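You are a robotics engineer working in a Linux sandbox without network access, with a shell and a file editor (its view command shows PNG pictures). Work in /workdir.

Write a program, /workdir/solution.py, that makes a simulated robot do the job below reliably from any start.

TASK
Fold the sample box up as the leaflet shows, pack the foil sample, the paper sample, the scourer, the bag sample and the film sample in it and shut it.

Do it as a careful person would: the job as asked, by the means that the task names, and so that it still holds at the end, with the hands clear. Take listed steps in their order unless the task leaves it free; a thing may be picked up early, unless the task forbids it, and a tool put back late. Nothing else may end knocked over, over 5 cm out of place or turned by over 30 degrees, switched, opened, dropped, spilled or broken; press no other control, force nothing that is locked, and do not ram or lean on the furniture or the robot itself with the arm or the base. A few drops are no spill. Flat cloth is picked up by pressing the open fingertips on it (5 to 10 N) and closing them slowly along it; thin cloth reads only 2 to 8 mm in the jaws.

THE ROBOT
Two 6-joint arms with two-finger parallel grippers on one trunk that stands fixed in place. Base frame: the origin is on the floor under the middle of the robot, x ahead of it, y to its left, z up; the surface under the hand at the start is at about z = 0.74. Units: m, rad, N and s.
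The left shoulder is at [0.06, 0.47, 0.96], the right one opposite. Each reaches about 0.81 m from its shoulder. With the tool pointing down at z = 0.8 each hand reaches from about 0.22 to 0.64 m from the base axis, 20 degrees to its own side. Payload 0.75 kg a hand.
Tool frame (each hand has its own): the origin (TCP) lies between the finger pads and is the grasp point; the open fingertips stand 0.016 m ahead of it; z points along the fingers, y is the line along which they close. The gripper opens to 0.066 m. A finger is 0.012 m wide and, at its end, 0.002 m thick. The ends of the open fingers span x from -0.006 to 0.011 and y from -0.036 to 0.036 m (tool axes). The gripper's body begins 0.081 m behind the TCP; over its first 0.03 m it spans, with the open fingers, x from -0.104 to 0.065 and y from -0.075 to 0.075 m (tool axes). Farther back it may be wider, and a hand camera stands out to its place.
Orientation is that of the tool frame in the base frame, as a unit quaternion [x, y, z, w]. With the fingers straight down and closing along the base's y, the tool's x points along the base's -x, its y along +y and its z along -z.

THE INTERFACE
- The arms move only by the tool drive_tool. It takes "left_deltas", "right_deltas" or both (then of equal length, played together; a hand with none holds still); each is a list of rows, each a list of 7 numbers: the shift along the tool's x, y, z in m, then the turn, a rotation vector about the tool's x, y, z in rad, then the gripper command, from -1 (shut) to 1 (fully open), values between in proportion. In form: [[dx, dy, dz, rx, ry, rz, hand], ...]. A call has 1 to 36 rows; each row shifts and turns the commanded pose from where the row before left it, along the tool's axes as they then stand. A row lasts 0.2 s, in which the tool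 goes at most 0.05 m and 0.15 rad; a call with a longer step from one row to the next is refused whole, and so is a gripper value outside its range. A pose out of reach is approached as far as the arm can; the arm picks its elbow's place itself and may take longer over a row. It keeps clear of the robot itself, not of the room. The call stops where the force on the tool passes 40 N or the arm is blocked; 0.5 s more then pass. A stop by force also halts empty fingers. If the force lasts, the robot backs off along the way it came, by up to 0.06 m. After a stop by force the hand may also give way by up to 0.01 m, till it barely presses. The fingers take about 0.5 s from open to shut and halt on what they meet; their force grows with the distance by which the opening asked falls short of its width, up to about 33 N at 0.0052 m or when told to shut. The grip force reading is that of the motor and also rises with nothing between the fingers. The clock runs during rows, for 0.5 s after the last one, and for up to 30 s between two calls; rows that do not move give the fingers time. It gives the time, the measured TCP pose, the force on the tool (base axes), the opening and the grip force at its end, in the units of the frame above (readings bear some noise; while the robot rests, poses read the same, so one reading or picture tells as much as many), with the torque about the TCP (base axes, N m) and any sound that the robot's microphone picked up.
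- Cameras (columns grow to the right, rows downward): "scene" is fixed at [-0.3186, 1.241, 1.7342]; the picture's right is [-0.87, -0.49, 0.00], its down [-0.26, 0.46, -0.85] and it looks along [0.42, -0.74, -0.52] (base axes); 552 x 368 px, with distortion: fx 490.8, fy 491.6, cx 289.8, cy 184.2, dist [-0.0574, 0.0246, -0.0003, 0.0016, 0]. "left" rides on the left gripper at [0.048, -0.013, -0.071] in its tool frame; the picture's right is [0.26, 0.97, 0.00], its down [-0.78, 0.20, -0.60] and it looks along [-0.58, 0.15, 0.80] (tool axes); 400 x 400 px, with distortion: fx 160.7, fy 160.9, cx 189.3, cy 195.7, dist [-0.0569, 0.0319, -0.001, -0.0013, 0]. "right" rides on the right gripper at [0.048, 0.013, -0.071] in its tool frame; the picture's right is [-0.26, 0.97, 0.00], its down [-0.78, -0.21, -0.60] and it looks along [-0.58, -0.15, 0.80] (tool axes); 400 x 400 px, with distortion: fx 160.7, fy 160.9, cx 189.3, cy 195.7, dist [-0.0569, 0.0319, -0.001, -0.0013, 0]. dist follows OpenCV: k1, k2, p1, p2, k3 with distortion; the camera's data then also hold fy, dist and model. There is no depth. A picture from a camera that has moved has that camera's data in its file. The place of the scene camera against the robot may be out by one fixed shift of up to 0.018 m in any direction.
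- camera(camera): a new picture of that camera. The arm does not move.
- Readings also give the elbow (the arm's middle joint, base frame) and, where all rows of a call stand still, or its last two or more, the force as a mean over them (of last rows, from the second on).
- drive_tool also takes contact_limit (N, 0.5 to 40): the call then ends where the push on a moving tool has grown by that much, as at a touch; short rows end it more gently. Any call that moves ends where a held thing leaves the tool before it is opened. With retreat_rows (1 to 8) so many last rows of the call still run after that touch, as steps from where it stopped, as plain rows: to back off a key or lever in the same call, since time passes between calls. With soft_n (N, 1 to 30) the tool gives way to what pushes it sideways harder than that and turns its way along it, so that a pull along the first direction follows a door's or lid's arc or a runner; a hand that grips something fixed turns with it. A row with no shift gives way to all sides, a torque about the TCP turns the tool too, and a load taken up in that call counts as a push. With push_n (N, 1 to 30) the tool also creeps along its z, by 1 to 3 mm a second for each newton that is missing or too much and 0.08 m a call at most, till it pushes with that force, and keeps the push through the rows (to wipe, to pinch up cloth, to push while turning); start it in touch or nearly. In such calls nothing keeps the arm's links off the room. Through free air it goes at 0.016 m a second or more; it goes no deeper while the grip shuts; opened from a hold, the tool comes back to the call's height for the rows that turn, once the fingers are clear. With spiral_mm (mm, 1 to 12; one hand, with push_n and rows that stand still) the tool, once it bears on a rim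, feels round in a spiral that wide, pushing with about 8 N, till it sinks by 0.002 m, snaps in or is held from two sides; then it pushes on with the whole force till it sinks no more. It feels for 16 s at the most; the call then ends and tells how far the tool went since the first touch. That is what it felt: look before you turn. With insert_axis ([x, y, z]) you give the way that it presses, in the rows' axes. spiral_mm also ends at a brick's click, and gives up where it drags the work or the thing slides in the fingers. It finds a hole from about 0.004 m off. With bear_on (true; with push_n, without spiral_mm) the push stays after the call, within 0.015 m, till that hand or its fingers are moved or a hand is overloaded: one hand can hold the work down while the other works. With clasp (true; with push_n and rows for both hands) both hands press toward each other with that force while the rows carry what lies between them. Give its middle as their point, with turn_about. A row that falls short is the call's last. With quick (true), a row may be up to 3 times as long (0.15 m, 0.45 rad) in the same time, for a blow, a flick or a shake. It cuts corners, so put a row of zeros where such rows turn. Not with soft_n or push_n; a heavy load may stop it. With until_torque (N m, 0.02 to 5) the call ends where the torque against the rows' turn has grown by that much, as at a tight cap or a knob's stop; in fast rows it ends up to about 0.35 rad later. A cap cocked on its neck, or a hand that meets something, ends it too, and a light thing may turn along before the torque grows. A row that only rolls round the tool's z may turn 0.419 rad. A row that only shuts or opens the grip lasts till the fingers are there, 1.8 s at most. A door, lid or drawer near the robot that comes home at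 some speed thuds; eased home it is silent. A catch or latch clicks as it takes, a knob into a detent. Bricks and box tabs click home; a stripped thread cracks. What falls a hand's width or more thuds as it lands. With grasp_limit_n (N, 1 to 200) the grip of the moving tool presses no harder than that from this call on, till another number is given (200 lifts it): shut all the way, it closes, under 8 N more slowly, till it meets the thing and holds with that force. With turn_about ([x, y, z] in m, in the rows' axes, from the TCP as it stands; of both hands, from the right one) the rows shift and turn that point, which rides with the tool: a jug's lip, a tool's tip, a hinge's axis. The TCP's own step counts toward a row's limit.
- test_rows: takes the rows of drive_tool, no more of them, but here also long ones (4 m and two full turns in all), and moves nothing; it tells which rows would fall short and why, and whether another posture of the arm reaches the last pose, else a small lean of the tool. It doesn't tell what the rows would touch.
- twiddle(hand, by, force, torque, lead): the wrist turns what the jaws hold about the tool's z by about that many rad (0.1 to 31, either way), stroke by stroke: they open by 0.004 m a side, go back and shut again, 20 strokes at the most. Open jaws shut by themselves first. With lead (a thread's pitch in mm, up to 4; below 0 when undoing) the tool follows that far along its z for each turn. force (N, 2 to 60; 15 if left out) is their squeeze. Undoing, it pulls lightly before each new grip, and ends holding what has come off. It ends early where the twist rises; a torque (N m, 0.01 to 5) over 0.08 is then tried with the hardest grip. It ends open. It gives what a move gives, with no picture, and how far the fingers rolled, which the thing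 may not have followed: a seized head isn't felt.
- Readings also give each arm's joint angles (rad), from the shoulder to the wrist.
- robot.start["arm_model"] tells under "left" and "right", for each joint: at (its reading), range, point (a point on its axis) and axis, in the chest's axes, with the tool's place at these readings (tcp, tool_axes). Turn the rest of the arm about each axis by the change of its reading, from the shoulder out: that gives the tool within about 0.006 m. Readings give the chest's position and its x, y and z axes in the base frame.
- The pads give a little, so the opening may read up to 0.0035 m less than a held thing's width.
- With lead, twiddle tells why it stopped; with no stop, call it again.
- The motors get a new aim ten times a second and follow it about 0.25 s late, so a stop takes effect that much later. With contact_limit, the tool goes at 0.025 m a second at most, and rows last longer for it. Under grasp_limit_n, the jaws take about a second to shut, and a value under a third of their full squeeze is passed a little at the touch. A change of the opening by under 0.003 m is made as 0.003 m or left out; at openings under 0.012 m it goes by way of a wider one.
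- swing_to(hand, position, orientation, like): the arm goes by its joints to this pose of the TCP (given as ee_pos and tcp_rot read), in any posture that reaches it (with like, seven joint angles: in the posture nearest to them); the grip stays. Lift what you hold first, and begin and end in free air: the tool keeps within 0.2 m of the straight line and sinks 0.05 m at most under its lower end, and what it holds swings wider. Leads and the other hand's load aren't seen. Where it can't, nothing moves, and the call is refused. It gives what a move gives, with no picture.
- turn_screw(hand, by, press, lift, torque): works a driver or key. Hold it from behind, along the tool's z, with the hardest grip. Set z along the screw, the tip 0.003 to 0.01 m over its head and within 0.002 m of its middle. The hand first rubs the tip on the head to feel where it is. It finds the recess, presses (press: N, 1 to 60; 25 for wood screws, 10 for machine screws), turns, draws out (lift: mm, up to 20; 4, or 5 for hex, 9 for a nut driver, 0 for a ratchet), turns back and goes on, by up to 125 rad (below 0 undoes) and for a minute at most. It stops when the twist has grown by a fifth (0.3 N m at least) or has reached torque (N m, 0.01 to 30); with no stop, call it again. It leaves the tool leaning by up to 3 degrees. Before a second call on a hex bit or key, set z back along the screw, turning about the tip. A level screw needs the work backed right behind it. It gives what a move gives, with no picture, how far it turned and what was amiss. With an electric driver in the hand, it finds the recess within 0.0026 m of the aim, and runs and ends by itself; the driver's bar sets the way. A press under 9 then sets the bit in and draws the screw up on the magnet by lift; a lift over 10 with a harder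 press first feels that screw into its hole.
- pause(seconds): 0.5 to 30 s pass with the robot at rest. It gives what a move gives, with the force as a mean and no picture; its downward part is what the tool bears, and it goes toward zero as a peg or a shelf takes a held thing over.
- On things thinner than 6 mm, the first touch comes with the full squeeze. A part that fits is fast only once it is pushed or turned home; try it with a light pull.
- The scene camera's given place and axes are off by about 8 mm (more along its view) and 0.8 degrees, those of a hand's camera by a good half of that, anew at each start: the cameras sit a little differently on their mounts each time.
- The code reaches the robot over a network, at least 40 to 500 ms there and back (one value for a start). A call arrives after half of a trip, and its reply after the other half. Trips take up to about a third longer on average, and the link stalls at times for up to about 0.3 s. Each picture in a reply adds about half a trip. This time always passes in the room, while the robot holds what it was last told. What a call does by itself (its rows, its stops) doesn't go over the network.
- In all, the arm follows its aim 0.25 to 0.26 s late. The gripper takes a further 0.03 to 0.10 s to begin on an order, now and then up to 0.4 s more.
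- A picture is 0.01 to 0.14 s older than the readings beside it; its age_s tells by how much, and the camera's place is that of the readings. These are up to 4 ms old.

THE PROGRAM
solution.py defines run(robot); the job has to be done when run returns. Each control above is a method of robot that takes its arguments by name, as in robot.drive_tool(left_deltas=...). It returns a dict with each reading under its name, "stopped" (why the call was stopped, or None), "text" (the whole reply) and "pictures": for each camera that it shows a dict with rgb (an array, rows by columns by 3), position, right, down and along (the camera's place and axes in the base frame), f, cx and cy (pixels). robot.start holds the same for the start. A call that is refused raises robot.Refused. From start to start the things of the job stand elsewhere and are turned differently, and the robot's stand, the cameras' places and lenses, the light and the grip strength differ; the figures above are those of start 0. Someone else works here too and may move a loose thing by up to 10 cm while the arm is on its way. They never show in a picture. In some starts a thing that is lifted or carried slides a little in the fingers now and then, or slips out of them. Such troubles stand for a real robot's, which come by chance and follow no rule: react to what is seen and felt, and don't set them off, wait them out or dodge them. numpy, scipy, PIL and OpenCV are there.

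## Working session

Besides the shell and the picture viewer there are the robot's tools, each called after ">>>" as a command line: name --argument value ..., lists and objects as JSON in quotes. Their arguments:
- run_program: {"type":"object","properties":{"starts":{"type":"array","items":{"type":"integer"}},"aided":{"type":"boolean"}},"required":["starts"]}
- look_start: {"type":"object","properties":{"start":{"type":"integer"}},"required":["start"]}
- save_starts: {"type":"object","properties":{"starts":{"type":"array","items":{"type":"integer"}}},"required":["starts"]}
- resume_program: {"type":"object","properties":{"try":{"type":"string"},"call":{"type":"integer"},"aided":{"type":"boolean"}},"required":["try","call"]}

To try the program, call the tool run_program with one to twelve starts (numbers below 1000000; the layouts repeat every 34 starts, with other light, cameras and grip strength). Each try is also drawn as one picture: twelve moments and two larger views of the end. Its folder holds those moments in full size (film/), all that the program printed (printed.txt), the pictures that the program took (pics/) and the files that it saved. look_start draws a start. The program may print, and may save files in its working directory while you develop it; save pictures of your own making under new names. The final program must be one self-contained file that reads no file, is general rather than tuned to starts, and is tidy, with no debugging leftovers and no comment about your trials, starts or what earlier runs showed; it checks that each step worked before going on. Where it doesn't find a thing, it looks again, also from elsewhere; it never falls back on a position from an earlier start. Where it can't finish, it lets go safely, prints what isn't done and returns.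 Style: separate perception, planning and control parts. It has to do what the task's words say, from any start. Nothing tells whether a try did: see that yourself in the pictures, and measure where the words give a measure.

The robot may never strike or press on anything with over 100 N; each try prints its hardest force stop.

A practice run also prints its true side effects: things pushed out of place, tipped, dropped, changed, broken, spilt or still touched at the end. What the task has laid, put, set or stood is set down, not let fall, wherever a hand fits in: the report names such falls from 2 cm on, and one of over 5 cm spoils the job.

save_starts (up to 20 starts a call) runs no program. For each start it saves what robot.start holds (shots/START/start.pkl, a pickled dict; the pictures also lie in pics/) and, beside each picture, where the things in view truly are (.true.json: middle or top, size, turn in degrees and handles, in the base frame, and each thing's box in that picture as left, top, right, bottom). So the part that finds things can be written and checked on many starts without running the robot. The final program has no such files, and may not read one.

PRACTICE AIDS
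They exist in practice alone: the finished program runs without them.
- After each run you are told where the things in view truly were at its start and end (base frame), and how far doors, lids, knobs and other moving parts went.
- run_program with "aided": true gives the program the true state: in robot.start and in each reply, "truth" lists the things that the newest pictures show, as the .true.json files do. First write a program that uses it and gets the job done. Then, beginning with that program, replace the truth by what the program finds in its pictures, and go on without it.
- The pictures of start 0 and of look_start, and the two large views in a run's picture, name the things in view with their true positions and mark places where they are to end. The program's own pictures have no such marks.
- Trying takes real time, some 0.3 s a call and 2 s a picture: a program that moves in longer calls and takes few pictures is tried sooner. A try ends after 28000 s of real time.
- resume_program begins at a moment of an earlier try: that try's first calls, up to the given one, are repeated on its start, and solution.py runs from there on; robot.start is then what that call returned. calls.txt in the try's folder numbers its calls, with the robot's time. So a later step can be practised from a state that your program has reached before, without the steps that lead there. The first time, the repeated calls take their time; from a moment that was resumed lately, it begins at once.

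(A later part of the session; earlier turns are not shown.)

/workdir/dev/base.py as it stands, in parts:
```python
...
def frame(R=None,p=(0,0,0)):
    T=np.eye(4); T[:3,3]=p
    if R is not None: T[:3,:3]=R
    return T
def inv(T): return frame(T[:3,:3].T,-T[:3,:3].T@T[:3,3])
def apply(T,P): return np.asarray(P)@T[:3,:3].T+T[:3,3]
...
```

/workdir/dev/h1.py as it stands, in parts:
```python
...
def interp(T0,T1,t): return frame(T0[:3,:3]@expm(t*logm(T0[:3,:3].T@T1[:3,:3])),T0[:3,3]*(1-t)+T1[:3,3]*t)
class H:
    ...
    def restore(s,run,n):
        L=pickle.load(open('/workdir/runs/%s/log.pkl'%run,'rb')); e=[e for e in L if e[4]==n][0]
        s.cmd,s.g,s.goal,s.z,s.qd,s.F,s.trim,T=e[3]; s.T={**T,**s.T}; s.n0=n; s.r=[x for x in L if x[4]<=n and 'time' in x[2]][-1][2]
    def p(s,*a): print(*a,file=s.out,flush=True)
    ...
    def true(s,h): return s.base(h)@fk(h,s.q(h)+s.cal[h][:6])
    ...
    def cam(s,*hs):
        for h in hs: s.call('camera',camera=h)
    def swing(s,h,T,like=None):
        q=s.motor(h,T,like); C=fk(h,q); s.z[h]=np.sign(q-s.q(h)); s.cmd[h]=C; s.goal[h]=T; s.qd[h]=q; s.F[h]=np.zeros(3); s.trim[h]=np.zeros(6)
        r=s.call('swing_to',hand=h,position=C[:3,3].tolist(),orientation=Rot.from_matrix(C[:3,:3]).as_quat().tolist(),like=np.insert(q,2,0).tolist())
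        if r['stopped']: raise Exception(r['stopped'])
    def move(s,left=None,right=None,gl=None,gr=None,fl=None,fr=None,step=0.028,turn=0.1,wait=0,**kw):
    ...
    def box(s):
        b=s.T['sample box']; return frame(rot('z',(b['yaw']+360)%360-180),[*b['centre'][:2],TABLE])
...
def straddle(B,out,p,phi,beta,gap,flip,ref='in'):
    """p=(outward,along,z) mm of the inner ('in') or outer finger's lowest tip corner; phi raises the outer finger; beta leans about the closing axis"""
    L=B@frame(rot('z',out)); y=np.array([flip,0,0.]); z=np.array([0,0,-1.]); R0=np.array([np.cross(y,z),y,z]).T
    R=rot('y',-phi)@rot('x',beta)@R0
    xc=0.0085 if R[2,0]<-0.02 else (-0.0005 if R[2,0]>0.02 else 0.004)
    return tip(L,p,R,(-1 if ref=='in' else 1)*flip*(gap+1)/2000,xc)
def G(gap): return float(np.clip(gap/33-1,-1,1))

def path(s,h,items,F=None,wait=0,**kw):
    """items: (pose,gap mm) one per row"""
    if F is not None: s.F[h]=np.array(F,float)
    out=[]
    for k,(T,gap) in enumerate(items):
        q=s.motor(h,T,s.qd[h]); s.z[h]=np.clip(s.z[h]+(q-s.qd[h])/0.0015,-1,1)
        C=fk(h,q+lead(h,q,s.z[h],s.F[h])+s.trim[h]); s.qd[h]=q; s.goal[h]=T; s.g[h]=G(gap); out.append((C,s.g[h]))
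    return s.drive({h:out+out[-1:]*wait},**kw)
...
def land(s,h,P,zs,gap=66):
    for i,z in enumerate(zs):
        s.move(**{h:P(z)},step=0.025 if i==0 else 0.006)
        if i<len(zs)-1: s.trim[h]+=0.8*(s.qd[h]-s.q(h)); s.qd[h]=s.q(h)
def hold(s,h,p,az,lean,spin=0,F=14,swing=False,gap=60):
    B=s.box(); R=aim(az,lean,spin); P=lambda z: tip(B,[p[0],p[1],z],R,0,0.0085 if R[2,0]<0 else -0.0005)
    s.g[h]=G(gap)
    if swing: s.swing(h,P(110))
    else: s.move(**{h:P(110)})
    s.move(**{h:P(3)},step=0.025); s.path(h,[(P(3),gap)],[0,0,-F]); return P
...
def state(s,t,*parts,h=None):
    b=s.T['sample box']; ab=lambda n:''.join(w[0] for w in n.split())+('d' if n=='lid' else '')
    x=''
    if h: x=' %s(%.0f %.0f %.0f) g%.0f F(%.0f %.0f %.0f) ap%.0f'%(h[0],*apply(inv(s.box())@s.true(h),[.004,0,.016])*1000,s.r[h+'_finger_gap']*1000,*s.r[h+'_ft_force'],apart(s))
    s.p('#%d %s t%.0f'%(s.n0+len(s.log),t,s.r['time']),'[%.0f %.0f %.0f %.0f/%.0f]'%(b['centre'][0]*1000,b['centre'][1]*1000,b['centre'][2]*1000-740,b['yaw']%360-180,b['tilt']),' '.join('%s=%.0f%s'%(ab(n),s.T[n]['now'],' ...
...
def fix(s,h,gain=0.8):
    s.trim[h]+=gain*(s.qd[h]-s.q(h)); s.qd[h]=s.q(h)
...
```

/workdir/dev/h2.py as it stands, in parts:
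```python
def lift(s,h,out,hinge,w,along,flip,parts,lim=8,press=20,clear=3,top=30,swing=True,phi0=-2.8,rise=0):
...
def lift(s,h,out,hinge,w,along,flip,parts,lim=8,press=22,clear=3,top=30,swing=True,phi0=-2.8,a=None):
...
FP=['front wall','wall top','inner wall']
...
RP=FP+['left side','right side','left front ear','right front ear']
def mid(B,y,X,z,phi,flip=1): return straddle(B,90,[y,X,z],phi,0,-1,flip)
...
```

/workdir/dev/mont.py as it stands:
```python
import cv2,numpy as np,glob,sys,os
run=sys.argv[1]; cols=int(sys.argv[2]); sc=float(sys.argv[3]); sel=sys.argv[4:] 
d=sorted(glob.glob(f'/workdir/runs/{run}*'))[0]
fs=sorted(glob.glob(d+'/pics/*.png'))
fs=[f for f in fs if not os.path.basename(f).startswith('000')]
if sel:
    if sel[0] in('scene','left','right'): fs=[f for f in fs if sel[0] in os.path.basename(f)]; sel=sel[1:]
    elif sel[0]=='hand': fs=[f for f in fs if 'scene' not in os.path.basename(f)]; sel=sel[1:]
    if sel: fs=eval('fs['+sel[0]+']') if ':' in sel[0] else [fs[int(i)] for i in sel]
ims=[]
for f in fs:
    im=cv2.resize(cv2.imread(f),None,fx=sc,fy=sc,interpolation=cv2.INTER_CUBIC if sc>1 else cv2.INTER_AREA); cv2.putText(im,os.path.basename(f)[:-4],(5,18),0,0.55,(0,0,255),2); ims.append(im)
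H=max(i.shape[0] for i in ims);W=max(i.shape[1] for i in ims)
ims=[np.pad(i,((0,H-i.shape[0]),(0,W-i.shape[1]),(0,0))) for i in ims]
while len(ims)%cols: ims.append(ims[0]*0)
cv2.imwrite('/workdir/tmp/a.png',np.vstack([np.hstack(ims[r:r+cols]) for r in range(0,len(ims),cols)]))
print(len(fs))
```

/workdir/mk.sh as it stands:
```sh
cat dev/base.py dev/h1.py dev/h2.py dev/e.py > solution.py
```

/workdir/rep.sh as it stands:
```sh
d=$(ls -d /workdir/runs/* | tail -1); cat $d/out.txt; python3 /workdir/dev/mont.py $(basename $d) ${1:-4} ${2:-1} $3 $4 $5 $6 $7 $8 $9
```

```bash
cd /workdir && cat >> dev/h2.py <<'EOF'
def sweep_wt(s,h='left',X=0,pre=10):
    B=s.box(); th=np.radians(sum(s.T[p]['now'] for p in FP)); s.trim[h]*=0; s.g[h]=1; w=59.5
    def Q(u,z,phi=-5): return straddle(B,90,[144.3+u,X,z],phi,0,66,1,'out')
    r=lambda t: state(s,t,*FP,h=h)
    z0=max(w*np.sin(th)-11,2)
    s.move(**{h:Q(w+8,70)})
    land(s,h,lambda z:Q(w+8,z),(25,z0))
    A=lambda t: Q(w*np.cos(np.radians(t))-pre,max(z0,w*np.sin(np.radians(t))-9))
    s.move(**{h:[Q(w*np.cos(th)-pre+2,z0)]+[A(t) for t in (25,35,45) if t>np.degrees(th)]},step=0.008); r('45')
    s.move(**{h:[A(55),A(65)]},step=0.008); r('65')
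    s.move(**{h:[Q(-2,42,5)]},step=0.008); r('80')
    s.move(**{h:[Q(-14,39,10)]},step=0.008); r('100')
    s.move(**{h:[Q(-26,32,8)]},step=0.008); r('120')
    s.move(**{h:[Q(-35,23,2)]},step=0.01); r('140')
    for i in range(2): fix(s,h); s.move(**{h:Q(-38,17,0)},step=0.01); r('end')
    s.trim[h]*=0; s.move(**{h:[Q(-22,42),Q(8,46),Q(14,80)]},step=0.025); r('off')
def hoist(s,h='left',X=0,top=58,L=55.3,d0=36):
    B=s.box(); s.trim[h]*=0; r=lambda t: state(s,t,*FP,h=h)
    def Q(f,e,d=d0):
        f,ee=np.radians(f),np.radians(e); return mid(B,89+L*np.cos(f)+d*np.cos(ee),X,1.5+L*np.sin(f)+d*np.sin(ee),e-90)
    s.g[h]=G(40); s.move(**{h:Q(0,85,76)}); s.move(**{h:Q(0,85,d0+6)}); fix(s,h); s.path(h,[(Q(0,85),0)],wait=5,grasp_limit_n=12); r('grip')
    s.move(**{h:[Q(f,85+f*.4) for f in np.linspace(0,top,6)[1:]]},step=0.015); r('up')
    s.path(h,[(Q(top*.5,100),0),(Q(top*.5,100),66)],wait=2); r('off')
def stand(s,h='left',X=0,L=55.3,swing=False):
    B=s.box(); r=lambda t: state(s,t,*RP,h=h)
    Q=lambda y,z,phi=-40,g=66: (straddle(B,90,[y,X,z],phi,0,g,1,'out'),g)
    f=np.radians(s.T['front wall']['now']); s.trim[h]*=0; s.g[h]=1
    def W(a,pre=4):
        a=np.radians(a); E=np.array([89+L*np.cos(a)+2*np.sin(a),1.5+L*np.sin(a)-2*np.cos(a)])-15*np.array([np.sin(np.radians(40)),np.cos(np.radians(40))])
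        F=np.array([89+42*np.cos(a)+2*np.sin(a),1.5+42*np.sin(a)-2*np.cos(a)]); p=E if a<np.radians(50) else F
        return p[0]-pre,max(p[1],2)
    f=np.degrees(f); y0,z0=W(f,-14)
    if swing: s.swing(h,Q(y0+12,100,-20)[0])
    else: s.move(left=Q(y0+12,90,-20)[0])
    s.move(left=[Q(y0+5,z0+14)[0],Q(y0,z0)[0]]); fix(s,h)
    s.move(left=[Q(*W(a))[0] for a in (f,35,48,60,72) if a>=f],step=0.008)
    fix(s,h,.8); s.move(left=[Q(*W(80,0))[0],Q(*W(85,0))[0]],step=0.006)
    fix(s,h,.6); s.move(left=[Q(92.5,42)[0]],step=0.006); r('88')
def tuck(s,h='left',X=0,R=50):
    B=s.box(); r=lambda t: state(s,t+' f%.0f'%s.r[h+'_grasp_force'],*RP,h=h)
    def Q(d,zb,cy=89,cz=56.8,R=R,less=0):
        d=np.radians(d); A=np.array([cy-R*np.cos(d)-1.5*np.sin(d),cz-R*np.sin(d)+1.5*np.cos(d)]); v=np.array([90.5,zb])-A
        g=np.hypot(*v); phi=np.degrees(np.arctan2(v[1],v[0]))
        return straddle(B,90,[91.5,X,zb],min(phi,3),0,g,1,'out'),max(g-less,0)
    s.path(h,[Q(-22,42),Q(-15,42),Q(-8,38),Q(0,33),Q(10,27,83,R=45),Q(20,21,83,R=45),Q(28,16,83,R=45)],[0,0,-4],grasp_limit_n=60); r('A1')
    fix(s,h,.6); s.path(h,[Q(d,13,83,R=45,less=l) for d,l in ((35,0),(42,2),(50,3))],wait=1); r('A2')
    s.path(h,[Q(d,13,83,R=45,less=l) for d,l in ((57,4),(65,5),(72,6))],wait=1); r('A3')
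    s.path(h,[Q(d,13,83,R=45,less=l) for d,l in ((80,8),(90,10))],wait=4); r('A4')
EOF
cat > dev/e.py <<'EOF'
def exp(s):
    s.restore('060_start8',134); s.cam('scene')
    for i in range(2):
        lift(s,'left',90,144.3,59.5,0,1,FP,top=42,swing=i==0,a=4,lim=9)
        if s.T[FP[1]]['now']>11: break
    s.move(left=frame(p=[0,0.06,0.03])@s.goal['left'])
    hold(s,'right',(0,-55),90,28,spin=180,swing=True,F=20,gap=4)
    state(s,'held',*FP)
    sweep_wt(s); hoist(s); stand(s); tuck(s); h='left'
    s.path(h,[(s.goal[h],24)],[0,0,0],wait=3); state(s,'open',*RP,h=h); s.cam('scene')
EOF
sh mk.sh && python3 dev/dry.py 060_start8 134; grep -o 'ap[-0-9]*' tmp/dry/out.txt | tr '\n' ' '
```

```text
dry ok 80
ap117 ap102 ap65 ap42 ap31 ap44 ap32 ap40 ap113 ap121 ap62 ap97 ap70 ap73 ap64 ap45 ap38 ap37 
```

>>> resume_program --try "runs/060_start8" --call 134 --aided true

```text
start 8: the program ran to its end; ended at 335 s after 54 calls; force stops 0; side effects: trial box is still touched; trial box inner is still touched; picture: runs/070_start8/film.png
truly, at the start (base frame, m): sample box middle [0.435, 0.021, 0.741], turned -179.0 degrees; foil sample middle [0.352, 0.297, 0.751], turned -5.0 degrees; sample box inside top [0.435, 0.019, 0.743], turned -179.0 degrees; paper sample middle [0.37, 0.386, 0.751], turned -163.0 degrees; scourer middle [0.618, -0.522, 0.751], turned 153.0 degrees; bag sample middle [0.338, -0.469, 0.753], turned 20.0 degrees; film sample middle [0.549, -0.414, 0.753], turned 32.0 degrees; sample box lid flap middle [0.439, -0.315, 0.741], turned to 0.0 degrees (shut 90.0, open 0.0); sample box lid middle [0.437, -0.208, 0.741], turned to 0.0 degrees (shut 90.0, open 0.0); sample box left lid wing middle [0.563, -0.21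, 0.741], turned to 0.0 degrees (shut 90.0, open 0.0); sample box right lid wing middle [0.311, -0.213, 0.741], turned to 0.0 degrees (shut 90.0, open 0.0); sample box right side middle [0.298, 0.019, 0.741], turned to 0.0 degrees (shut 90.0, open 0.0); sample box right front ear middle [0.297, 0.134, 0.741], turned to -0.0 degrees (shut 90.0, open 0.0); sample box back wall middle [0.436, -0.096, 0.741], turned to -0.0 degrees (shut 90.0, open 0.0); sample box front wall middle [0.433, 0.137, 0.741], turned to -0.0 degrees (shut 90.0, open 0.0); sample box right back ear middle [0.3, -0.096, 0.741], turned to 0.0 degrees (shut 90.0, open 0.0)
truly, at the end (base frame, m): sample box middle [0.416, 0.033, 0.741], turned 179.0 degrees; foil sample middle [0.352, 0.297, 0.751], turned -5.0 degrees; sample box inside top [0.416, 0.031, 0.743], turned 179.0 degrees; paper sample middle [0.37, 0.386, 0.751], turned -163.0 degrees; scourer middle [0.618, -0.522, 0.751], turned 153.0 degrees; film sample middle [0.549, -0.414, 0.753], turned 32.0 degrees; sample box inner wall middle [0.418, 0.109, 0.776], turned to 123.1 degrees (shut 90.0, open 0.0); sample box front wall middle [0.418, 0.122, 0.769], turned to 90.2 degrees (shut 90.0, open 0.0); sample box wall top middle [0.418, 0.119, 0.799], turned to 37.4 degrees (shut 90.0, open 0.0); sample box back wall middle [0.413, -0.084, 0.741], turned to 0.0 degrees (shut 90.0, open 0.0); sample box left front ear middle [0.499, 0.116, 0.77], turned to 89.8 degrees (shut 90.0, open 0.0); sample box right front ear middle [0.337, 0.121, 0.77], turned to 89.8 degrees (shut 90.0, open 0.0); sample box right back ear middle [0.333, -0.055, 0.77], turned to 82.3 degrees (shut 90.0, open 0.0); sample box left back ear middle [0.496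, -0.062, 0.77], turned to 76.0 degrees (shut 90.0, open 0.0); sample box right side middle [0.306, 0.036, 0.769], turned to 87.2 degrees (shut 90.0, open 0.0); sample box left side middle [0.526, 0.03, 0.769], turned to 87.2 degrees (shut 90.0, open 0.0)
truly, parts that move: sample box lid flap turns from 90 (shut) to 0 (open) degrees: 0 at the start, 0 to 0 on the way, 0 at the end; sample box lid turns from 90 (shut) to 0 (open) degrees: 0 at the start, 0 to 0 on the way, -0 at the end; sample box left lid wing turns from 90 (shut) to 0 (open) degrees: 0 at the start, 0 to 0 on the way, 0 at the end; sample box right lid wing turns from 90 (shut) to 0 (open) degrees: 0 at the start, 0 to 0.1 on the way, 0.1 at the end; sample box right side turns from 90 (shut) to 0 (open) degrees: 0 at the start, 0 to 159.5 on the way, 87.2 at the end; sample box right front ear turns from 90 (shut) to 0 (open) degrees: -0 at the start, -72.7 to 158.7 on the way, 89.8 at the end; sample box back wall turns from 90 (shut) to 0 (open) degrees: -0 at the start, -0 to 0.1 on the way, 0 at the end; sample box front wall turns from 90 (shut) to 0 (open) degrees: -0 at the start, -0.1 to 90.5 on the way, 90.2 at the end
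```

```bash
cd /workdir && sh rep.sh 2 1.5
```

```text
#146 A-3.8 | g60.2/8 A-3.4 | 15: g59.4/8 A-2.9 -0/10/9 F19 | 30: g56.4/8 A-0.4 -0/18/16 F23 | 42: g55.4/7 A-0.7 -0/18/29 F21 t261 [415 33 2 -1/0] fw=-0 wt=4 iw=9
#156 A-4.1 | g57.8/7 A-3.6 | 15: g54.5/6 A-1.1 -0/12/20 F17 | 30: g52.7/8 A0.0 -0/15/32 F21 | 42: g51.6/6 A-0.2 -0/15/45 F26 t279 [415 33 2 -1/0] fw=0 wt=4 iw=18
#160 held t286 [415 34 1 -1/0] fw=0 wt=4 iw=18
#164 45 t293 [415 34 1 -1/0] fw=-0 wt=12 iw=36 l(1 151 36) g66 F(-4 10 -6) ap111
#165 65 t295 [416 34 1 -1/0] fw=2 wt=18 iw=51 l(0 133 48) g66 F(-14 17 6) ap97
#166 80 t296 [416 34 1 -1/0] fw=6 wt=18 iw=67 l(0 116 40) g66 F(-14 17 4) ap58
#167 100 t298 [416 34 1 -1/0] fw=5 wt=18 iw=88 l(1 104 35) g66 F(-14 20 5) ap36
#168 120 t299 [416 34 1 -1/0] fw=6 wt=18 iw=112 l(1 92 28) g66 F(-15 21 6) ap26
#169 140 t300 [416 34 1 -1/0] fw=3 wt=18 iw=134 l(2 81 22) g66 F(16 -14 -4) ap26
#170 end t302 [416 34 1 -1/0] fw=1 wt=16 iw=145 l(0 74 18) g66 F(17 -12 -4) ap24
#171 end t303 [416 34 1 -1/0] fw=1 wt=16 iw=147 l(-1 72 18) g66 F(-13 17 5) ap22
#172 off t305 [416 34 1 -1/0] fw=0 wt=8 iw=79 l(-2 124 81) g66 F(3 -4 -8) ap96
#175 grip t310 [416 34 1 -1/0] fw=-0 wt=8 iw=81 l(-1 150 35) g2 F(-5 4 4) ap110
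#176 up t312 [416 34 1 -1/0] fw=51 wt=7 iw=54 l(-2 113 80) g2 F(-18 22 -0) ap43
#177 off t314 [416 34 1 -1/0] fw=21 wt=8 iw=73 l(0 132 64) g66 F(11 -11 -6) ap71
#182 88 t324 [416 33 1 -1/0] fw=83 wt=8 iw=73 ls=88? rs=83 lfe=88 rfe=88 l(-1 69 62) g66 F(-4 7 -9) ap71
#183 A1 f2 t327 [416 33 1 -1/0] fw=86 wt=10 iw=105 ls=88? rs=83 lfe=89 rfe=89 l(1 66 35) g52 F(2 2 6) ap64
#184 A2 f5 t329 [416 33 1 -1/0] fw=90 wt=18 iw=116 ls=88? rs=84 lfe=91 rfe=91 l(2 70 27) g38 F(-11 15 11) ap54
#185 A3 f24 t331 [416 33 1 -1/0] fw=90 wt=30 iw=118 ls=88? rs=85 lfe=90 rfe=90 l(2 74 25) g28 F(-11 14 12) ap34
#186 A4 f26 t333 [416 33 1 -1/0] fw=90 wt=46 iw=124 ls=88? rs=87 lfe=90 rfe=90 l(2 81 24) g13 F(-4 7 12) ap27
#187 open t334 [416 33 1 -1/0] fw=90 wt=38 iw=123 ls=88? rs=87 lfe=90 rfe=90 l(-2 78 18) g24 F(-5 4 6) ap24
3
```

```bash
cd /workdir && cat > dev/e.py <<'EOF'
def exp(s):
    s.restore('060_start8',134); s.cam('scene')
    for i in range(3):
        lift(s,'left',90,144.3,59.5,0,1,FP,top=42,swing=i==0,a=5,clear=2.5,lim=(5,5.5,6)[i])
        if s.T[FP[1]]['now']>11 or s.T[FP[2]]['now']>8: break
    if s.T[FP[1]]['now']<s.T[FP[2]]['now']: return
    s.move(left=frame(p=[0,0.06,0.03])@s.goal['left'])
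    hold(s,'right',(0,-55),90,28,spin=180,swing=True,F=20,gap=4)
    state(s,'held',*FP)
    sweep_wt(s); hoist(s); stand(s); tuck(s); h='left'
    s.path(h,[(s.goal[h],24)],[0,0,0],wait=3); state(s,'open',*RP,h=h); s.cam('scene')
EOF
sh mk.sh
```

```text
(no output)
```

>>> resume_program --try "runs/060_start8" --call 134 --aided true

```text
start 8: the program ran to its end; ended at 337 s after 59 calls; force stops 1, the hardest at 40 N; side effects: trial box is still touched; trial box front is still touched; trial box inner is still touched; picture: runs/071_start8/film.png
truly, at the start (base frame, m): sample box middle [0.435, 0.021, 0.741], turned -179.0 degrees; foil sample middle [0.352, 0.297, 0.751], turned -5.0 degrees; sample box inside top [0.435, 0.019, 0.743], turned -179.0 degrees; paper sample middle [0.37, 0.386, 0.751], turned -163.0 degrees; scourer middle [0.618, -0.522, 0.751], turned 153.0 degrees; bag sample middle [0.338, -0.469, 0.753], turned 20.0 degrees; film sample middle [0.549, -0.414, 0.753], turned 32.0 degrees; sample box lid flap middle [0.439, -0.315, 0.741], turned to 0.0 degrees (shut 90.0, open 0.0); sample box lid middle [0.437, -0.208, 0.741], turned to 0.0 degrees (shut 90.0, open 0.0); sample box left lid wing middle [0.563, -0.21, 0.741], turned to 0.0 degrees (shut 90.0, open 0.0); sample box right lid wing middle [0.311, -0.213, 0.741], turned to 0.0 degrees (shut 90.0, open 0.0); sample box right side middle [0.298, 0.019, 0.741], turned to 0.0 degrees (shut 90.0, open 0.0); sample box right front ear middle [0.297, 0.134, 0.741], turned to -0.0 degrees (shut 90.0, open 0.0); sample box back wall middle [0.436, -0.096, 0.741], turned to -0.0 degrees (shut 90.0, open 0.0); sample box front wall middle [0.433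, 0.137, 0.741], turned to -0.0 degrees (shut 90.0, open 0.0); sample box right back ear middle [0.3, -0.096, 0.741], turned to 0.0 degrees (shut 90.0, open 0.0)
truly, at the end (base frame, m): sample box middle [0.415, 0.042, 0.742], turned 177.0 degrees; foil sample middle [0.352, 0.297, 0.751], turned -5.0 degrees; sample box inside top [0.415, 0.04, 0.743], turned 177.0 degrees; paper sample middle [0.37, 0.386, 0.751], turned -163.0 degrees; scourer middle [0.618, -0.522, 0.751], turned 153.0 degrees; bag sample middle [0.338, -0.469, 0.753], turned 20.0 degrees; film sample middle [0.549, -0.414, 0.753], turned 32.0 degrees; sample box inner wall middle [0.418, 0.12, 0.798], turned to 18.3 degrees (shut 90.0, open 0.0); sample box wall top middle [0.42, 0.15, 0.793], turned to 89.6 degrees (shut 90.0, open 0.0); sample box front wall middle [0.419, 0.142, 0.767], turned to 65.7 degrees (shut 90.0, open 0.0); sample box back wall middle [0.409, -0.075, 0.741], turned to 0.1 degrees (shut 90.0, open 0.0); sample box right back ear middle [0.33, -0.044, 0.769], turned to 82.3 degrees (shut 90.0, open 0.0); sample box left back ear middle [0.491, -0.055, 0.769], turned to 76.0 degrees (shut 90.0, open 0.0); sample box right side middle [0.305, 0.047, 0.769], turned to 89.4 degrees (shut 90.0, open 0.0); sample box left side middle [0.524, 0.036, 0.769], turned to 89.4 degrees (shut 90.0, open 0.0); sample box lid middle [0.404, -0.186, 0.741], turned to -0.0 degrees (shut 90.0, open 0.0)
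truly, parts that move: sample box lid flap turns from 90 (shut) to 0 (open) degrees: 0 at the start, 0 to 0 on the way, 0 at the end; sample box lid turns from 90 (shut) to 0 (open) degrees: 0 at the start, 0 to 0 on the way, -0 at the end; sample box left lid wing turns from 90 (shut) to 0 (open) degrees: 0 at the start, 0 to 0 on the way, 0 at the end; sample box right lid wing turns from 90 (shut) to 0 (open) degrees: 0 at the start, 0 to 0 on the way, 0 at the end; sample box right side turns from 90 (shut) to 0 (open) degrees: 0 at the start, 0 to 89.4 on the way, 89.4 at the end; sample box right front ear turns from 90 (shut) to 0 (open) degrees: -0 at the start, -0 to 91.8 on the way, 87.9 at the end; sample box back wall turns from 90 (shut) to 0 (open) degrees: -0 at the start, -0 to 1.5 on the way, 0.1 at the end; sample box front wall turns from 90 (shut) to 0 (open) degrees: -0 at the start, -0 to 74.6 on the way, 65.7 at the end
```

```bash
cd /workdir && sh rep.sh 2 1.5
```

```text
#144 A-4.7 | g63.5/3 A-3.5 | 15: g50.2/0 A-4.2 -0/0/0 F17 t256 [413 38 2 -1/0] fw=-0 wt=0 iw=0
#152 A-4.8 | g64.0/4 A-4.5 | 15: g50.8/0 A-4.5 -0/1/1 F17 t269 [411 44 2 -1/0] fw=-0 wt=1 iw=1
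#162 A-5.9 | g64.0/5 A-4.9 | 15: g59.4/6 A-3.7 -0/10/9 F17 | 30: g58.6/4 A-3.6 -0/20/14 F21 | 42: g49.1/0 A0.1 -0/4/-1 F22 t286 [409 46 2 -1/0] fw=-0 wt=4 iw=-1
#166 held t293 [410 47 1 -1/0] fw=0 wt=4 iw=-1
#170 45 t301 [410 46 1 -1/0] fw=-0 wt=20 iw=12 l(1 161 31) g66 F(-5 16 -8) ap119
#171 65 t303 [411 45 1 -2/0] fw=0 wt=40 iw=24 l(1 138 49) g66 F(-9 15 5) ap101
#172 80 t304 [411 45 1 -2/0] fw=4 wt=60 iw=22 l(-1 118 40) g66 F(-13 17 5) ap61
#173 100 t306 [411 45 1 -2/0] fw=2 wt=78 iw=22 l(-0 105 35) g66 F(-14 19 6) ap38
#174 120 t307 [411 45 1 -2/0] fw=-0 wt=102 iw=21 l(-0 91 30) g66 F(-12 15 6) ap28
#175 140 t309 [411 45 1 -2/0] fw=-0 wt=123 iw=20 l(0 80 26) g66 F(15 -13 -2) ap27
#176 end t310 [411 45 1 -2/0] fw=-0 wt=138 iw=20 l(-0 75 19) g66 F(6 -4 7) ap26
#177 end t311 [411 45 1 -2/0] fw=-0 wt=140 iw=19 l(-1 75 18) g66 F(6 -2 7) ap26
#178 off t313 [411 45 1 -2/0] fw=1 wt=75 iw=9 l(-2 125 82) g66 F(3 -3 -8) ap98
#181 grip t318 [411 45 1 -2/0] fw=1 wt=74 iw=9 l(-1 147 35) g2 F(-2 2 5) ap109
#182 up t320 [411 45 4 -1/1] fw=47 wt=56 iw=6 l(2 112 80) g2 F(-16 19 -2) ap44
#183 off t322 [411 45 1 -1/0] fw=20 wt=67 iw=7 l(3 131 64) g66 F(15 -14 -5) ap72
#188 88 t332 [411 45 2 -2/0] fw=75 wt=63 iw=7 ls=88? rs=84 lfe=87 rfe=87 l(-2 72 60) g66 F(-6 14 -13) ap75
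#189 A1 f25 t334 [414 42 1 -3/0] fw=71 wt=78 iw=17 ls=88? rs=84 lfe=88 rfe=88 l(-1 71 46) g60 F(-5 15 25) ap64
STOP stopped in row 3 (left hand): the force on the tool passed i []
EXC force
5
```

```bash
cd /workdir && cat >> dev/h2.py <<'EOF'
def ftip(s,h,k):
    return apply(inv(s.box())@s.true(h),[0.004,k*(s.r[h+'_finger_gap']+.001)/2,.016])*1000
def stand(s,h='left',X=0,L=55.3,swing=False):
    B=s.box(); r=lambda t: state(s,t+' B%s'%np.round(ftip(s,h,1)[1:]),*RP,h=h)
    Q=lambda y,z,phi=-40,g=66: (straddle(B,90,[y,X,z],phi,0,g,1,'out'),g)
    f=np.radians(s.T['front wall']['now']); s.trim[h]*=0; s.g[h]=1
    def W(a,pre=4):
        a=np.radians(a); E=np.array([89+L*np.cos(a)+2*np.sin(a),1.5+L*np.sin(a)-2*np.cos(a)])-15*np.array([np.sin(np.radians(40)),np.cos(np.radians(40))])
        F=np.array([89+42*np.cos(a)+2*np.sin(a),1.5+42*np.sin(a)-2*np.cos(a)]); p=E if a<np.radians(50) else F
        return p[0]-pre,max(p[1],2)
    f=np.degrees(f); y0,z0=W(f,-14)
    if swing: s.swing(h,Q(y0+12,100,-20)[0])
    else: s.move(left=Q(y0+12,90,-20)[0])
    s.move(left=[Q(y0+5,z0+14)[0],Q(y0,z0)[0]]); fix(s,h)
    s.move(left=[Q(*W(a))[0] for a in (f,35,48,60,72) if a>=f],step=0.008); r('72')
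    fix(s,h,.8); s.move(left=[Q(*W(80,0))[0],Q(*W(85,0))[0]],step=0.006); r('85')
    for i in range(4):
        fix(s,h,.9); s.move(left=[Q(91,42)[0]],step=0.006); r('88')
        if ftip(s,h,1)[1]<92.5: break
def tuck(s,h='left',X=0,R=50):
    B=s.box(); r=lambda t: state(s,t+' f%.0f B%s'%(s.r[h+'_grasp_force'],np.round(ftip(s,h,1)[1:])),*RP,h=h)
    def Q(d,zb,cy=89,cz=56.8,R=R,less=0):
        d=np.radians(d); A=np.array([cy-R*np.cos(d)-1.5*np.sin(d),cz-R*np.sin(d)+1.5*np.cos(d)]); v=np.array([90.5,zb])-A
        g=np.hypot(*v); phi=np.degrees(np.arctan2(v[1],v[0]))
        return straddle(B,90,[90.5,X,zb],min(phi,3),0,g,1,'out'),max(g-less,0)
    s.path(h,[Q(-22,42),Q(-15,42),Q(-8,40),Q(0,36)],[0,0,-2],grasp_limit_n=60); r('A0')
    fix(s,h,.7); s.path(h,[Q(10,29,83,R=45),Q(20,22,83,R=45),Q(28,16,83,R=45)]); r('A1')
    fix(s,h,.6); s.path(h,[Q(d,13,83,R=45,less=l) for d,l in ((35,0),(42,2),(50,3))],wait=1); r('A2')
    s.path(h,[Q(d,13,83,R=45,less=l) for d,l in ((57,4),(65,5),(72,6))],wait=1); r('A3')
    s.path(h,[Q(d,13,83,R=45,less=l) for d,l in ((80,8),(90,10))],wait=4); r('A4')
EOF
cat > dev/e.py <<'EOF'
def exp(s):
    s.restore('071_start8',183); s.cam('scene')
    stand(s); tuck(s); h='left'
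    s.path(h,[(s.goal[h],24)],[0,0,0],wait=3); state(s,'open',*RP,h=h); s.cam('scene')
EOF
sh mk.sh
```

```text
(no output)
```

>>> resume_program --try "runs/071_start8" --call 183 --aided true

```text
start 8: the program ran to its end; ended at 342 s after 15 calls; force stops 1, the hardest at 56 N; side effects: trial box is still touched; trial box front is still touched; trial box inner is still touched; picture: runs/072_start8/film.png
truly, at the start (base frame, m): sample box middle [0.435, 0.021, 0.741], turned -179.0 degrees; foil sample middle [0.352, 0.297, 0.751], turned -5.0 degrees; sample box inside top [0.435, 0.019, 0.743], turned -179.0 degrees; paper sample middle [0.37, 0.386, 0.751], turned -163.0 degrees; scourer middle [0.618, -0.522, 0.751], turned 153.0 degrees; bag sample middle [0.338, -0.469, 0.753], turned 20.0 degrees; film sample middle [0.549, -0.414, 0.753], turned 32.0 degrees; sample box lid flap middle [0.439, -0.315, 0.741], turned to 0.0 degrees (shut 90.0, open 0.0); sample box lid middle [0.437, -0.208, 0.741], turned to 0.0 degrees (shut 90.0, open 0.0); sample box left lid wing middle [0.563, -0.21, 0.741], turned to 0.0 degrees (shut 90.0, open 0.0); sample box right lid wing middle [0.311, -0.213, 0.741], turned to 0.0 degrees (shut 90.0, open 0.0); sample box right side middle [0.298, 0.019, 0.741], turned to 0.0 degrees (shut 90.0, open 0.0); sample box right front ear middle [0.297, 0.134, 0.741], turned to -0.0 degrees (shut 90.0, open 0.0); sample box back wall middle [0.436, -0.096, 0.741], turned to -0.0 degrees (shut 90.0, open 0.0); sample box front wall middle [0.433, 0.137, 0.741], turned to -0.0 degrees (shut 90.0, open 0.0); sample box right back ear middle [0.3, -0.096, 0.741], turned to 0.0 degrees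 (shut 90.0, open 0.0)
truly, at the end (base frame, m): sample box middle [0.416, 0.026, 0.743], turned 177.0 degrees; foil sample middle [0.352, 0.297, 0.751], turned -5.0 degrees; sample box inside top [0.416, 0.024, 0.745], turned 177.0 degrees; paper sample middle [0.37, 0.386, 0.751], turned -163.0 degrees; scourer middle [0.618, -0.522, 0.751], turned 153.0 degrees; bag sample middle [0.338, -0.469, 0.753], turned 20.0 degrees; film sample middle [0.549, -0.414, 0.753], turned 32.0 degrees; sample box inner wall middle [0.42, 0.107, 0.807], turned to 13.3 degrees (shut 90.0, open 0.0); sample box wall top middle [0.421, 0.135, 0.797], turned to 84.0 degrees (shut 90.0, open 0.0); sample box front wall middle [0.421, 0.126, 0.77], turned to 63.3 degrees (shut 90.0, open 0.0); sample box back wall middle [0.411, -0.091, 0.741], turned to 1.2 degrees (shut 90.0, open 0.0); sample box right front ear middle [0.337, 0.117, 0.776], turned to 84.8 degrees (shut 90.0, open 0.0); sample box right back ear middle [0.329, -0.061, 0.772], turned to 82.0 degrees (shut 90.0, open 0.0); sample box left back ear middle [0.495, -0.072, 0.772], turned to 76.0 degrees (shut 90.0, open 0.0); sample box right side middle [0.304, 0.03, 0.771], turned to 83.4 degrees (shut 90.0, open 0.0); sample box left side middle [0.528, 0.02, 0.771], turned to 83.4 degrees (shut 90.0, open 0.0)
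truly, parts that move: sample box lid flap turns from 90 (shut) to 0 (open) degrees: 0 at the start, 0 to 0 on the way, 0 at the end; sample box lid turns from 90 (shut) to 0 (open) degrees: 0 at the start, 0 to 0 on the way, -0 at the end; sample box left lid wing turns from 90 (shut) to 0 (open) degrees: 0 at the start, 0 to 0 on the way, 0 at the end; sample box right lid wing turns from 90 (shut) to 0 (open) degrees: 0 at the start, 0 to 0 on the way, 0 at the end; sample box right side turns from 90 (shut) to 0 (open) degrees: 0 at the start, 0 to 86.8 on the way, 83.4 at the end; sample box right front ear turns from 90 (shut) to 0 (open) degrees: -0 at the start, -0 to 97 on the way, 84.8 at the end; sample box back wall turns from 90 (shut) to 0 (open) degrees: -0 at the start, -0 to 1.5 on the way, 1.2 at the end; sample box front wall turns from 90 (shut) to 0 (open) degrees: -0 at the start, -0 to 90.3 on the way, 63.3 at the end
```

```bash
cd /workdir && sh rep.sh 2 1.5
```

```text
#187 72 B[106.  34.] t330 [411 45 1 -1/0] fw=63 wt=67 iw=7 ls=88? rs=84 lfe=85 rfe=85 l(-1 80 55) g66 F(-5 7 -12) ap84
#188 85 B[100.  38.] t332 [411 45 2 -1/0] fw=73 wt=64 iw=7 ls=88? rs=84 lfe=87 rfe=87 l(-0 74 60) g66 F(-11 14 -3) ap77
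#189 88 B[98. 40.] t333 [412 44 3 -2/1] fw=74 wt=63 iw=7 ls=88? rs=84 lfe=87 rfe=87 l(-1 72 61) g66 F(-12 19 1) ap75
#190 88 B[99. 40.] t334 [414 42 3 -2/1] fw=74 wt=62 iw=7 ls=88? rs=84 lfe=87 rfe=87 l(-0 73 61) g66 F(1 16 -4) ap75
#191 88 B[98. 41.] t335 [414 42 3 -3/1] fw=75 wt=60 iw=8 ls=88? rs=84 lfe=87 rfe=87 l(-2 72 63) g66 F(-4 22 -11) ap74
#192 88 B[98. 42.] t336 [414 42 3 -2/1] fw=74 wt=59 iw=9 ls=88? rs=84 lfe=87 rfe=87 l(-0 72 64) g66 F(-3 22 -6) ap73
#193 A0 f24 B[93. 41.] t338 [414 41 2 -2/1] fw=84 wt=65 iw=11 ls=88? rs=84 lfe=88 rfe=88 l(-1 63 54) g64 F(-11 23 1) ap54
#194 A1 f29 B[88. 39.] t339 [414 40 1 -2/0] fw=90 wt=59 iw=10 ls=88? rs=83 lfe=97 rfe=97 l(-0 58 53) g66 F(-1 17 37) ap48
STOP stopped in row 2 (left hand): the force on the tool passed i []
EXC force
4
```

```bash
cd /workdir && python3 - <<'EOF'
s=open('dev/h2.py').read()
i=s.rindex('def stand'); a,b=s[:i],s[i:]
b=b.replace("[Q(*W(a))[0] for a in (f,35,48,60,72) if a>=f]","[Q(*W(a),np.interp(a,[35,60],[-40,-58]))[0] for a in (f,35,48,60,72) if a>=f]").replace("[Q(*W(80,0))[0],Q(*W(85,0))[0]]","[Q(*W(80,0),-58)[0],Q(*W(85,0),-55)[0]]").replace("[Q(91,42)[0]]","[Q(91,42,-52)[0]]")
open('dev/h2.py','w').write(a+b)
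EOF
sh mk.sh
```

```text
(no output)
```

>>> resume_program --try "runs/071_start8" --call 183 --aided true

```text
start 8: the program ran to its end; ended at 342 s after 15 calls; force stops 1, the hardest at 50 N; side effects: trial box is still touched; trial box front is still touched; trial box inner is still touched; picture: runs/073_start8/film.png
truly, at the start (base frame, m): sample box middle [0.435, 0.021, 0.741], turned -179.0 degrees; foil sample middle [0.352, 0.297, 0.751], turned -5.0 degrees; sample box inside top [0.435, 0.019, 0.743], turned -179.0 degrees; paper sample middle [0.37, 0.386, 0.751], turned -163.0 degrees; scourer middle [0.618, -0.522, 0.751], turned 153.0 degrees; bag sample middle [0.338, -0.469, 0.753], turned 20.0 degrees; film sample middle [0.549, -0.414, 0.753], turned 32.0 degrees; sample box lid flap middle [0.439, -0.315, 0.741], turned to 0.0 degrees (shut 90.0, open 0.0); sample box lid middle [0.437, -0.208, 0.741], turned to 0.0 degrees (shut 90.0, open 0.0); sample box left lid wing middle [0.563, -0.21, 0.741], turned to 0.0 degrees (shut 90.0, open 0.0); sample box right lid wing middle [0.311, -0.213, 0.741], turned to 0.0 degrees (shut 90.0, open 0.0); sample box right side middle [0.298, 0.019, 0.741], turned to 0.0 degrees (shut 90.0, open 0.0); sample box right front ear middle [0.297, 0.134, 0.741], turned to -0.0 degrees (shut 90.0, open 0.0); sample box back wall middle [0.436, -0.096, 0.741], turned to -0.0 degrees (shut 90.0, open 0.0); sample box front wall middle [0.433, 0.137, 0.741], turned to -0.0 degrees (shut 90.0, open 0.0); sample box right back ear middle [0.3, -0.096, 0.741], turned to 0.0 degrees (shut 90.0, open 0.0)
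truly, at the end (base frame, m): sample box middle [0.418, 0.018, 0.743], turned -178.0 degrees; foil sample middle [0.352, 0.297, 0.751], turned -5.0 degrees; sample box inside top [0.418, 0.016, 0.745], turned -178.0 degrees; paper sample middle [0.37, 0.386, 0.751], turned -163.0 degrees; scourer middle [0.618, -0.522, 0.751], turned 153.0 degrees; film sample middle [0.549, -0.414, 0.753], turned 32.0 degrees; sample box inner wall middle [0.415, 0.097, 0.805], turned to 14.4 degrees (shut 90.0, open 0.0); sample box wall top middle [0.414, 0.126, 0.797], turned to 85.6 degrees (shut 90.0, open 0.0); sample box front wall middle [0.414, 0.118, 0.771], turned to 64.7 degrees (shut 90.0, open 0.0); sample box back wall middle [0.422, -0.098, 0.741], turned to 1.2 degrees (shut 90.0, open 0.0); sample box right front ear middle [0.332, 0.102, 0.775], turned to 85.9 degrees (shut 90.0, open 0.0); sample box right back ear middle [0.339, -0.075, 0.771], turned to 82.0 degrees (shut 90.0, open 0.0); sample box left back ear middle [0.504, -0.072, 0.771], turned to 76.0 degrees (shut 90.0, open 0.0); sample box right side middle [0.307, 0.013, 0.771], turned to 85.2 degrees (shut 90.0, open 0.0); sample box left side middle [0.529, 0.022, 0.771], turned to 85.2 degrees (shut 90.0, open 0.0); sample box lid middle [0.427, -0.21, 0.742], turned to -0.0 degrees (shut 90.0, open 0.0)
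truly, parts that move: sample box lid flap turns from 90 (shut) to 0 (open) degrees: 0 at the start, 0 to 0 on the way, 0 at the end; sample box lid turns from 90 (shut) to 0 (open) degrees: 0 at the start, 0 to 0 on the way, -0 at the end; sample box left lid wing turns from 90 (shut) to 0 (open) degrees: 0 at the start, 0 to 0 on the way, 0 at the end; sample box right lid wing turns from 90 (shut) to 0 (open) degrees: 0 at the start, 0 to 0.1 on the way, 0.1 at the end; sample box right side turns from 90 (shut) to 0 (open) degrees: 0 at the start, 0 to 85.5 on the way, 85.2 at the end; sample box right front ear turns from 90 (shut) to 0 (open) degrees: -0 at the start, -0 to 96.9 on the way, 85.9 at the end; sample box back wall turns from 90 (shut) to 0 (open) degrees: -0 at the start, -0 to 2.3 on the way, 1.2 at the end; sample box front wall turns from 90 (shut) to 0 (open) degrees: -0 at the start, -0 to 90.2 on the way, 64.7 at the end
```

```bash
cd /workdir && sh rep.sh 2 1.5
```

```text
#187 72 B[110.  35.] t330 [412 44 3 -2/1] fw=54 wt=65 iw=7 ls=88? rs=85 lfe=83 rfe=84 l(-3 91 63) g66 F(-11 15 -8) ap100
#188 85 B[107.  33.] t331 [414 42 2 -2/0] fw=59 wt=65 iw=7 ls=88? rs=84 lfe=84 rfe=84 l(-3 88 60) g66 F(-4 17 -8) ap95
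#189 88 B[105.  35.] t333 [415 41 2 -2/1] fw=62 wt=63 iw=7 ls=88? rs=84 lfe=85 rfe=85 l(-3 84 61) g66 F(-2 24 -10) ap90
#190 88 B[105.  38.] t334 [415 39 3 -2/1] fw=62 wt=61 iw=9 ls=88? rs=84 lfe=85 rfe=85 l(-2 84 64) g66 F(2 27 -10) ap89
#191 88 B[105.  40.] t335 [417 36 4 -1/2] fw=62 wt=59 iw=10 ls=88? rs=84 lfe=84 rfe=85 l(-3 84 66) g66 F(-0 31 -14) ap89
#192 88 B[104.  42.] t336 [417 36 5 -1/2] fw=61 wt=58 iw=11 ls=88? rs=84 lfe=84 rfe=85 l(-2 83 68) g66 F(3 34 -14) ap89
#193 A0 f29 B[88. 46.] t338 [413 31 5 2/2] fw=86 wt=59 iw=12 ls=88? rs=83 lfe=91 rfe=91 l(-3 58 60) g66 F(-10 29 1) ap45
#194 A1 f29 B[89. 37.] t339 [413 30 1 2/0] fw=90 wt=60 iw=10 ls=88? rs=84 lfe=97 rfe=97 l(-2 58 51) g66 F(0 18 34) ap43
STOP stopped in row 2 (left hand): the force on the tool passed i []
EXC force
4
```

```bash
cd /workdir && cat >> dev/h2.py <<'EOF'
def stand(s,h='left',X=0,L=56.5,swing=False):
    B=s.box(); r=lambda t: state(s,t+' B%s'%np.round(ftip(s,h,1)[1:]),*RP,h=h)
    Q=lambda y,z,phi=-12,g=66: straddle(B,90,[y,X,z],phi,0,g,1,'out')
    f=s.T['front wall']['now']; s.trim[h]*=0; s.g[h]=1
    def W(a,pre=4,b=9):
        a=np.radians(a); C=np.array([89+L*np.cos(a)+1.5*np.sin(a),1.5+L*np.sin(a)-1.5*np.cos(a)])
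        return C[0]-b*min(0.21,1/np.tan(a))-pre,max(C[1]-b,2)
    y0,z0=W(f,-10)
    s.move(left=Q(y0+5,95)); s.move(left=[Q(y0,z0+14),Q(y0,z0)]); fix(s,h)
    s.move(left=[Q(*W(a,p)) for a,p in ((f,3),(35,5),(48,6),(60,7),(72,7)) if a>=f],step=0.008); r('72')
    fix(s,h,.8); s.move(left=[Q(*W(80,0)),Q(*W(85,0))],step=0.006); r('85')
    for i in range(3):
        fix(s,h,.9); s.move(left=[Q(91,49)],step=0.006); r('88')
        if ftip(s,h,1)[1]<92.5: break
    s.move(left=[Q(90.5,50,p) for p in (-20,-30,-42)]); r('over')
EOF
sed -i 's/s.path(h,\[Q(-22,42),Q(-15,42),Q(-8,40),Q(0,36)\]/s.path(h,[Q(-22,48),Q(-15,45),Q(-8,41),Q(0,36)]/' dev/h2.py; sh mk.sh
```

```text
(no output)
```

>>> resume_program --try "runs/071_start8" --call 183 --aided true

```text
start 8: the program ran to its end; ended at 346 s after 15 calls; force stops 0; side effects: trial box front is still touched; trial box inner is still touched; picture: runs/074_start8/film.png
truly, at the start (base frame, m): sample box middle [0.435, 0.021, 0.741], turned -179.0 degrees; foil sample middle [0.352, 0.297, 0.751], turned -5.0 degrees; sample box inside top [0.435, 0.019, 0.743], turned -179.0 degrees; paper sample middle [0.37, 0.386, 0.751], turned -163.0 degrees; scourer middle [0.618, -0.522, 0.751], turned 153.0 degrees; bag sample middle [0.338, -0.469, 0.753], turned 20.0 degrees; film sample middle [0.549, -0.414, 0.753], turned 32.0 degrees; sample box lid flap middle [0.439, -0.315, 0.741], turned to 0.0 degrees (shut 90.0, open 0.0); sample box lid middle [0.437, -0.208, 0.741], turned to 0.0 degrees (shut 90.0, open 0.0); sample box left lid wing middle [0.563, -0.21, 0.741], turned to 0.0 degrees (shut 90.0, open 0.0); sample box right lid wing middle [0.311, -0.213, 0.741], turned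 to 0.0 degrees (shut 90.0, open 0.0); sample box right side middle [0.298, 0.019, 0.741], turned to 0.0 degrees (shut 90.0, open 0.0); sample box right front ear middle [0.297, 0.134, 0.741], turned to -0.0 degrees (shut 90.0, open 0.0); sample box back wall middle [0.436, -0.096, 0.741], turned to -0.0 degrees (shut 90.0, open 0.0); sample box front wall middle [0.433, 0.137, 0.741], turned to -0.0 degrees (shut 90.0, open 0.0); sample box right back ear middle [0.3, -0.096, 0.741], turned to 0.0 degrees (shut 90.0, open 0.0)
truly, at the end (base frame, m): sample box middle [0.411, 0.044, 0.741], turned 179.0 degrees; foil sample middle [0.352, 0.297, 0.751], turned -5.0 degrees; sample box inside top [0.411, 0.042, 0.743], turned 179.0 degrees; paper sample middle [0.37, 0.386, 0.751], turned -163.0 degrees; scourer middle [0.618, -0.522, 0.751], turned 153.0 degrees; bag sample middle [0.338, -0.469, 0.753], turned 20.0 degrees; film sample middle [0.549, -0.414, 0.753], turned 32.0 degrees; sample box inner wall middle [0.411, 0.117, 0.771], turned to 60.6 degrees (shut 90.0, open 0.0); sample box front wall middle [0.411, 0.133, 0.769], turned to 89.6 degrees (shut 90.0, open 0.0); sample box wall top middle [0.411, 0.13, 0.796], turned to 97.7 degrees (shut 90.0, open 0.0); sample box back wall middle [0.409, -0.073, 0.741], turned to -0.0 degrees (shut 90.0, open 0.0); sample box left front ear middle [0.491, 0.129, 0.769], turned to 89.6 degrees (shut 90.0, open 0.0); sample box right back ear middle [0.33, -0.045, 0.769], turned to 82.1 degrees (shut 90.0, open 0.0); sample box right front ear middle [0.332, 0.131, 0.769], turned to 89.6 degrees (shut 90.0, open 0.0); sample box left back ear middle [0.49, -0.05, 0.769], turned to 76.0 degrees (shut 90.0, open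 0.0); sample box right side middle [0.302, 0.045, 0.769], turned to 90.5 degrees (shut 90.0, open 0.0)
truly, parts that move: sample box lid flap turns from 90 (shut) to 0 (open) degrees: 0 at the start, 0 to 0 on the way, 0 at the end; sample box lid turns from 90 (shut) to 0 (open) degrees: 0 at the start, 0 to 0 on the way, 0 at the end; sample box left lid wing turns from 90 (shut) to 0 (open) degrees: 0 at the start, 0 to 0 on the way, 0 at the end; sample box right lid wing turns from 90 (shut) to 0 (open) degrees: 0 at the start, 0 to 0 on the way, 0 at the end; sample box right side turns from 90 (shut) to 0 (open) degrees: 0 at the start, 0 to 90.5 on the way, 90.5 at the end; sample box right front ear turns from 90 (shut) to 0 (open) degrees: -0 at the start, -0 to 99.5 on the way, 89.6 at the end; sample box back wall turns from 90 (shut) to 0 (open) degrees: -0 at the start, -0 to 0.2 on the way, -0 at the end; sample box front wall turns from 90 (shut) to 0 (open) degrees: -0 at the start, -0 to 91.1 on the way, 89.6 at the end
```

```bash
cd /workdir && sh rep.sh 2 1.5
```

```text
#187 72 B[104.  45.] t330 [411 45 1 -1/0] fw=72 wt=67 iw=7 ls=88? rs=84 lfe=86 rfe=87 l(1 71 51) g66 F(-15 17 2) ap50
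#188 85 B[98. 46.] t331 [411 45 1 -1/0] fw=79 wt=67 iw=7 ls=88? rs=84 lfe=88 rfe=88 l(1 65 53) g66 F(-12 16 1) ap44
#189 88 B[92. 48.] t332 [411 45 1 -1/0] fw=86 wt=67 iw=7 ls=88? rs=84 lfe=93 rfe=92 l(1 60 55) g66 F(-13 17 1) ap39
#190 over B[87. 49.] t335 [411 45 1 -1/0] fw=91 wt=65 iw=7 ls=88? rs=84 lfe=101 rfe=100 l(-0 62 72) g66 F(4 0 2) ap64
#191 A0 f1 B[89. 44.] t336 [411 44 1 -1/0] fw=91 wt=65 iw=16 ls=88? rs=84 lfe=99 rfe=99 l(1 63 55) g56 F(-15 17 9) ap58
#192 A1 f5 B[88. 25.] t338 [411 44 1 -1/0] fw=91 wt=73 iw=32 ls=88? rs=88 lfe=98 rfe=98 l(3 63 36) g54 F(1 4 18) ap61
STOP stopped in row 4 (left hand): the held thing left the tool;  []
#194 A2 f5 B[89. 15.] t341 [411 44 2 -2/0] fw=90 wt=98 iw=42 ls=88? rs=90 lfe=91 rfe=91 l(1 71 20) g36 F(-10 12 1) ap54
#195 A3 f22 B[88. 20.] t342 [410 39 1 -1/0] fw=90 wt=98 iw=60 ls=88? rs=90 lfe=90 rfe=90 l(2 76 21) g22 F(-13 13 4) ap32
#196 A4 f29 B[89. 22.] t344 [410 42 2 -1/0] fw=90 wt=98 iw=61 ls=88? rs=90 lfe=90 rfe=90 l(2 77 22) g22 F(-11 10 6) ap23
#197 open t346 [411 44 1 -1/0] fw=90 wt=98 iw=61 ls=88? rs=90 lfe=90 rfe=90 l(2 77 19) g25 F(-14 12 5) ap23
2
```

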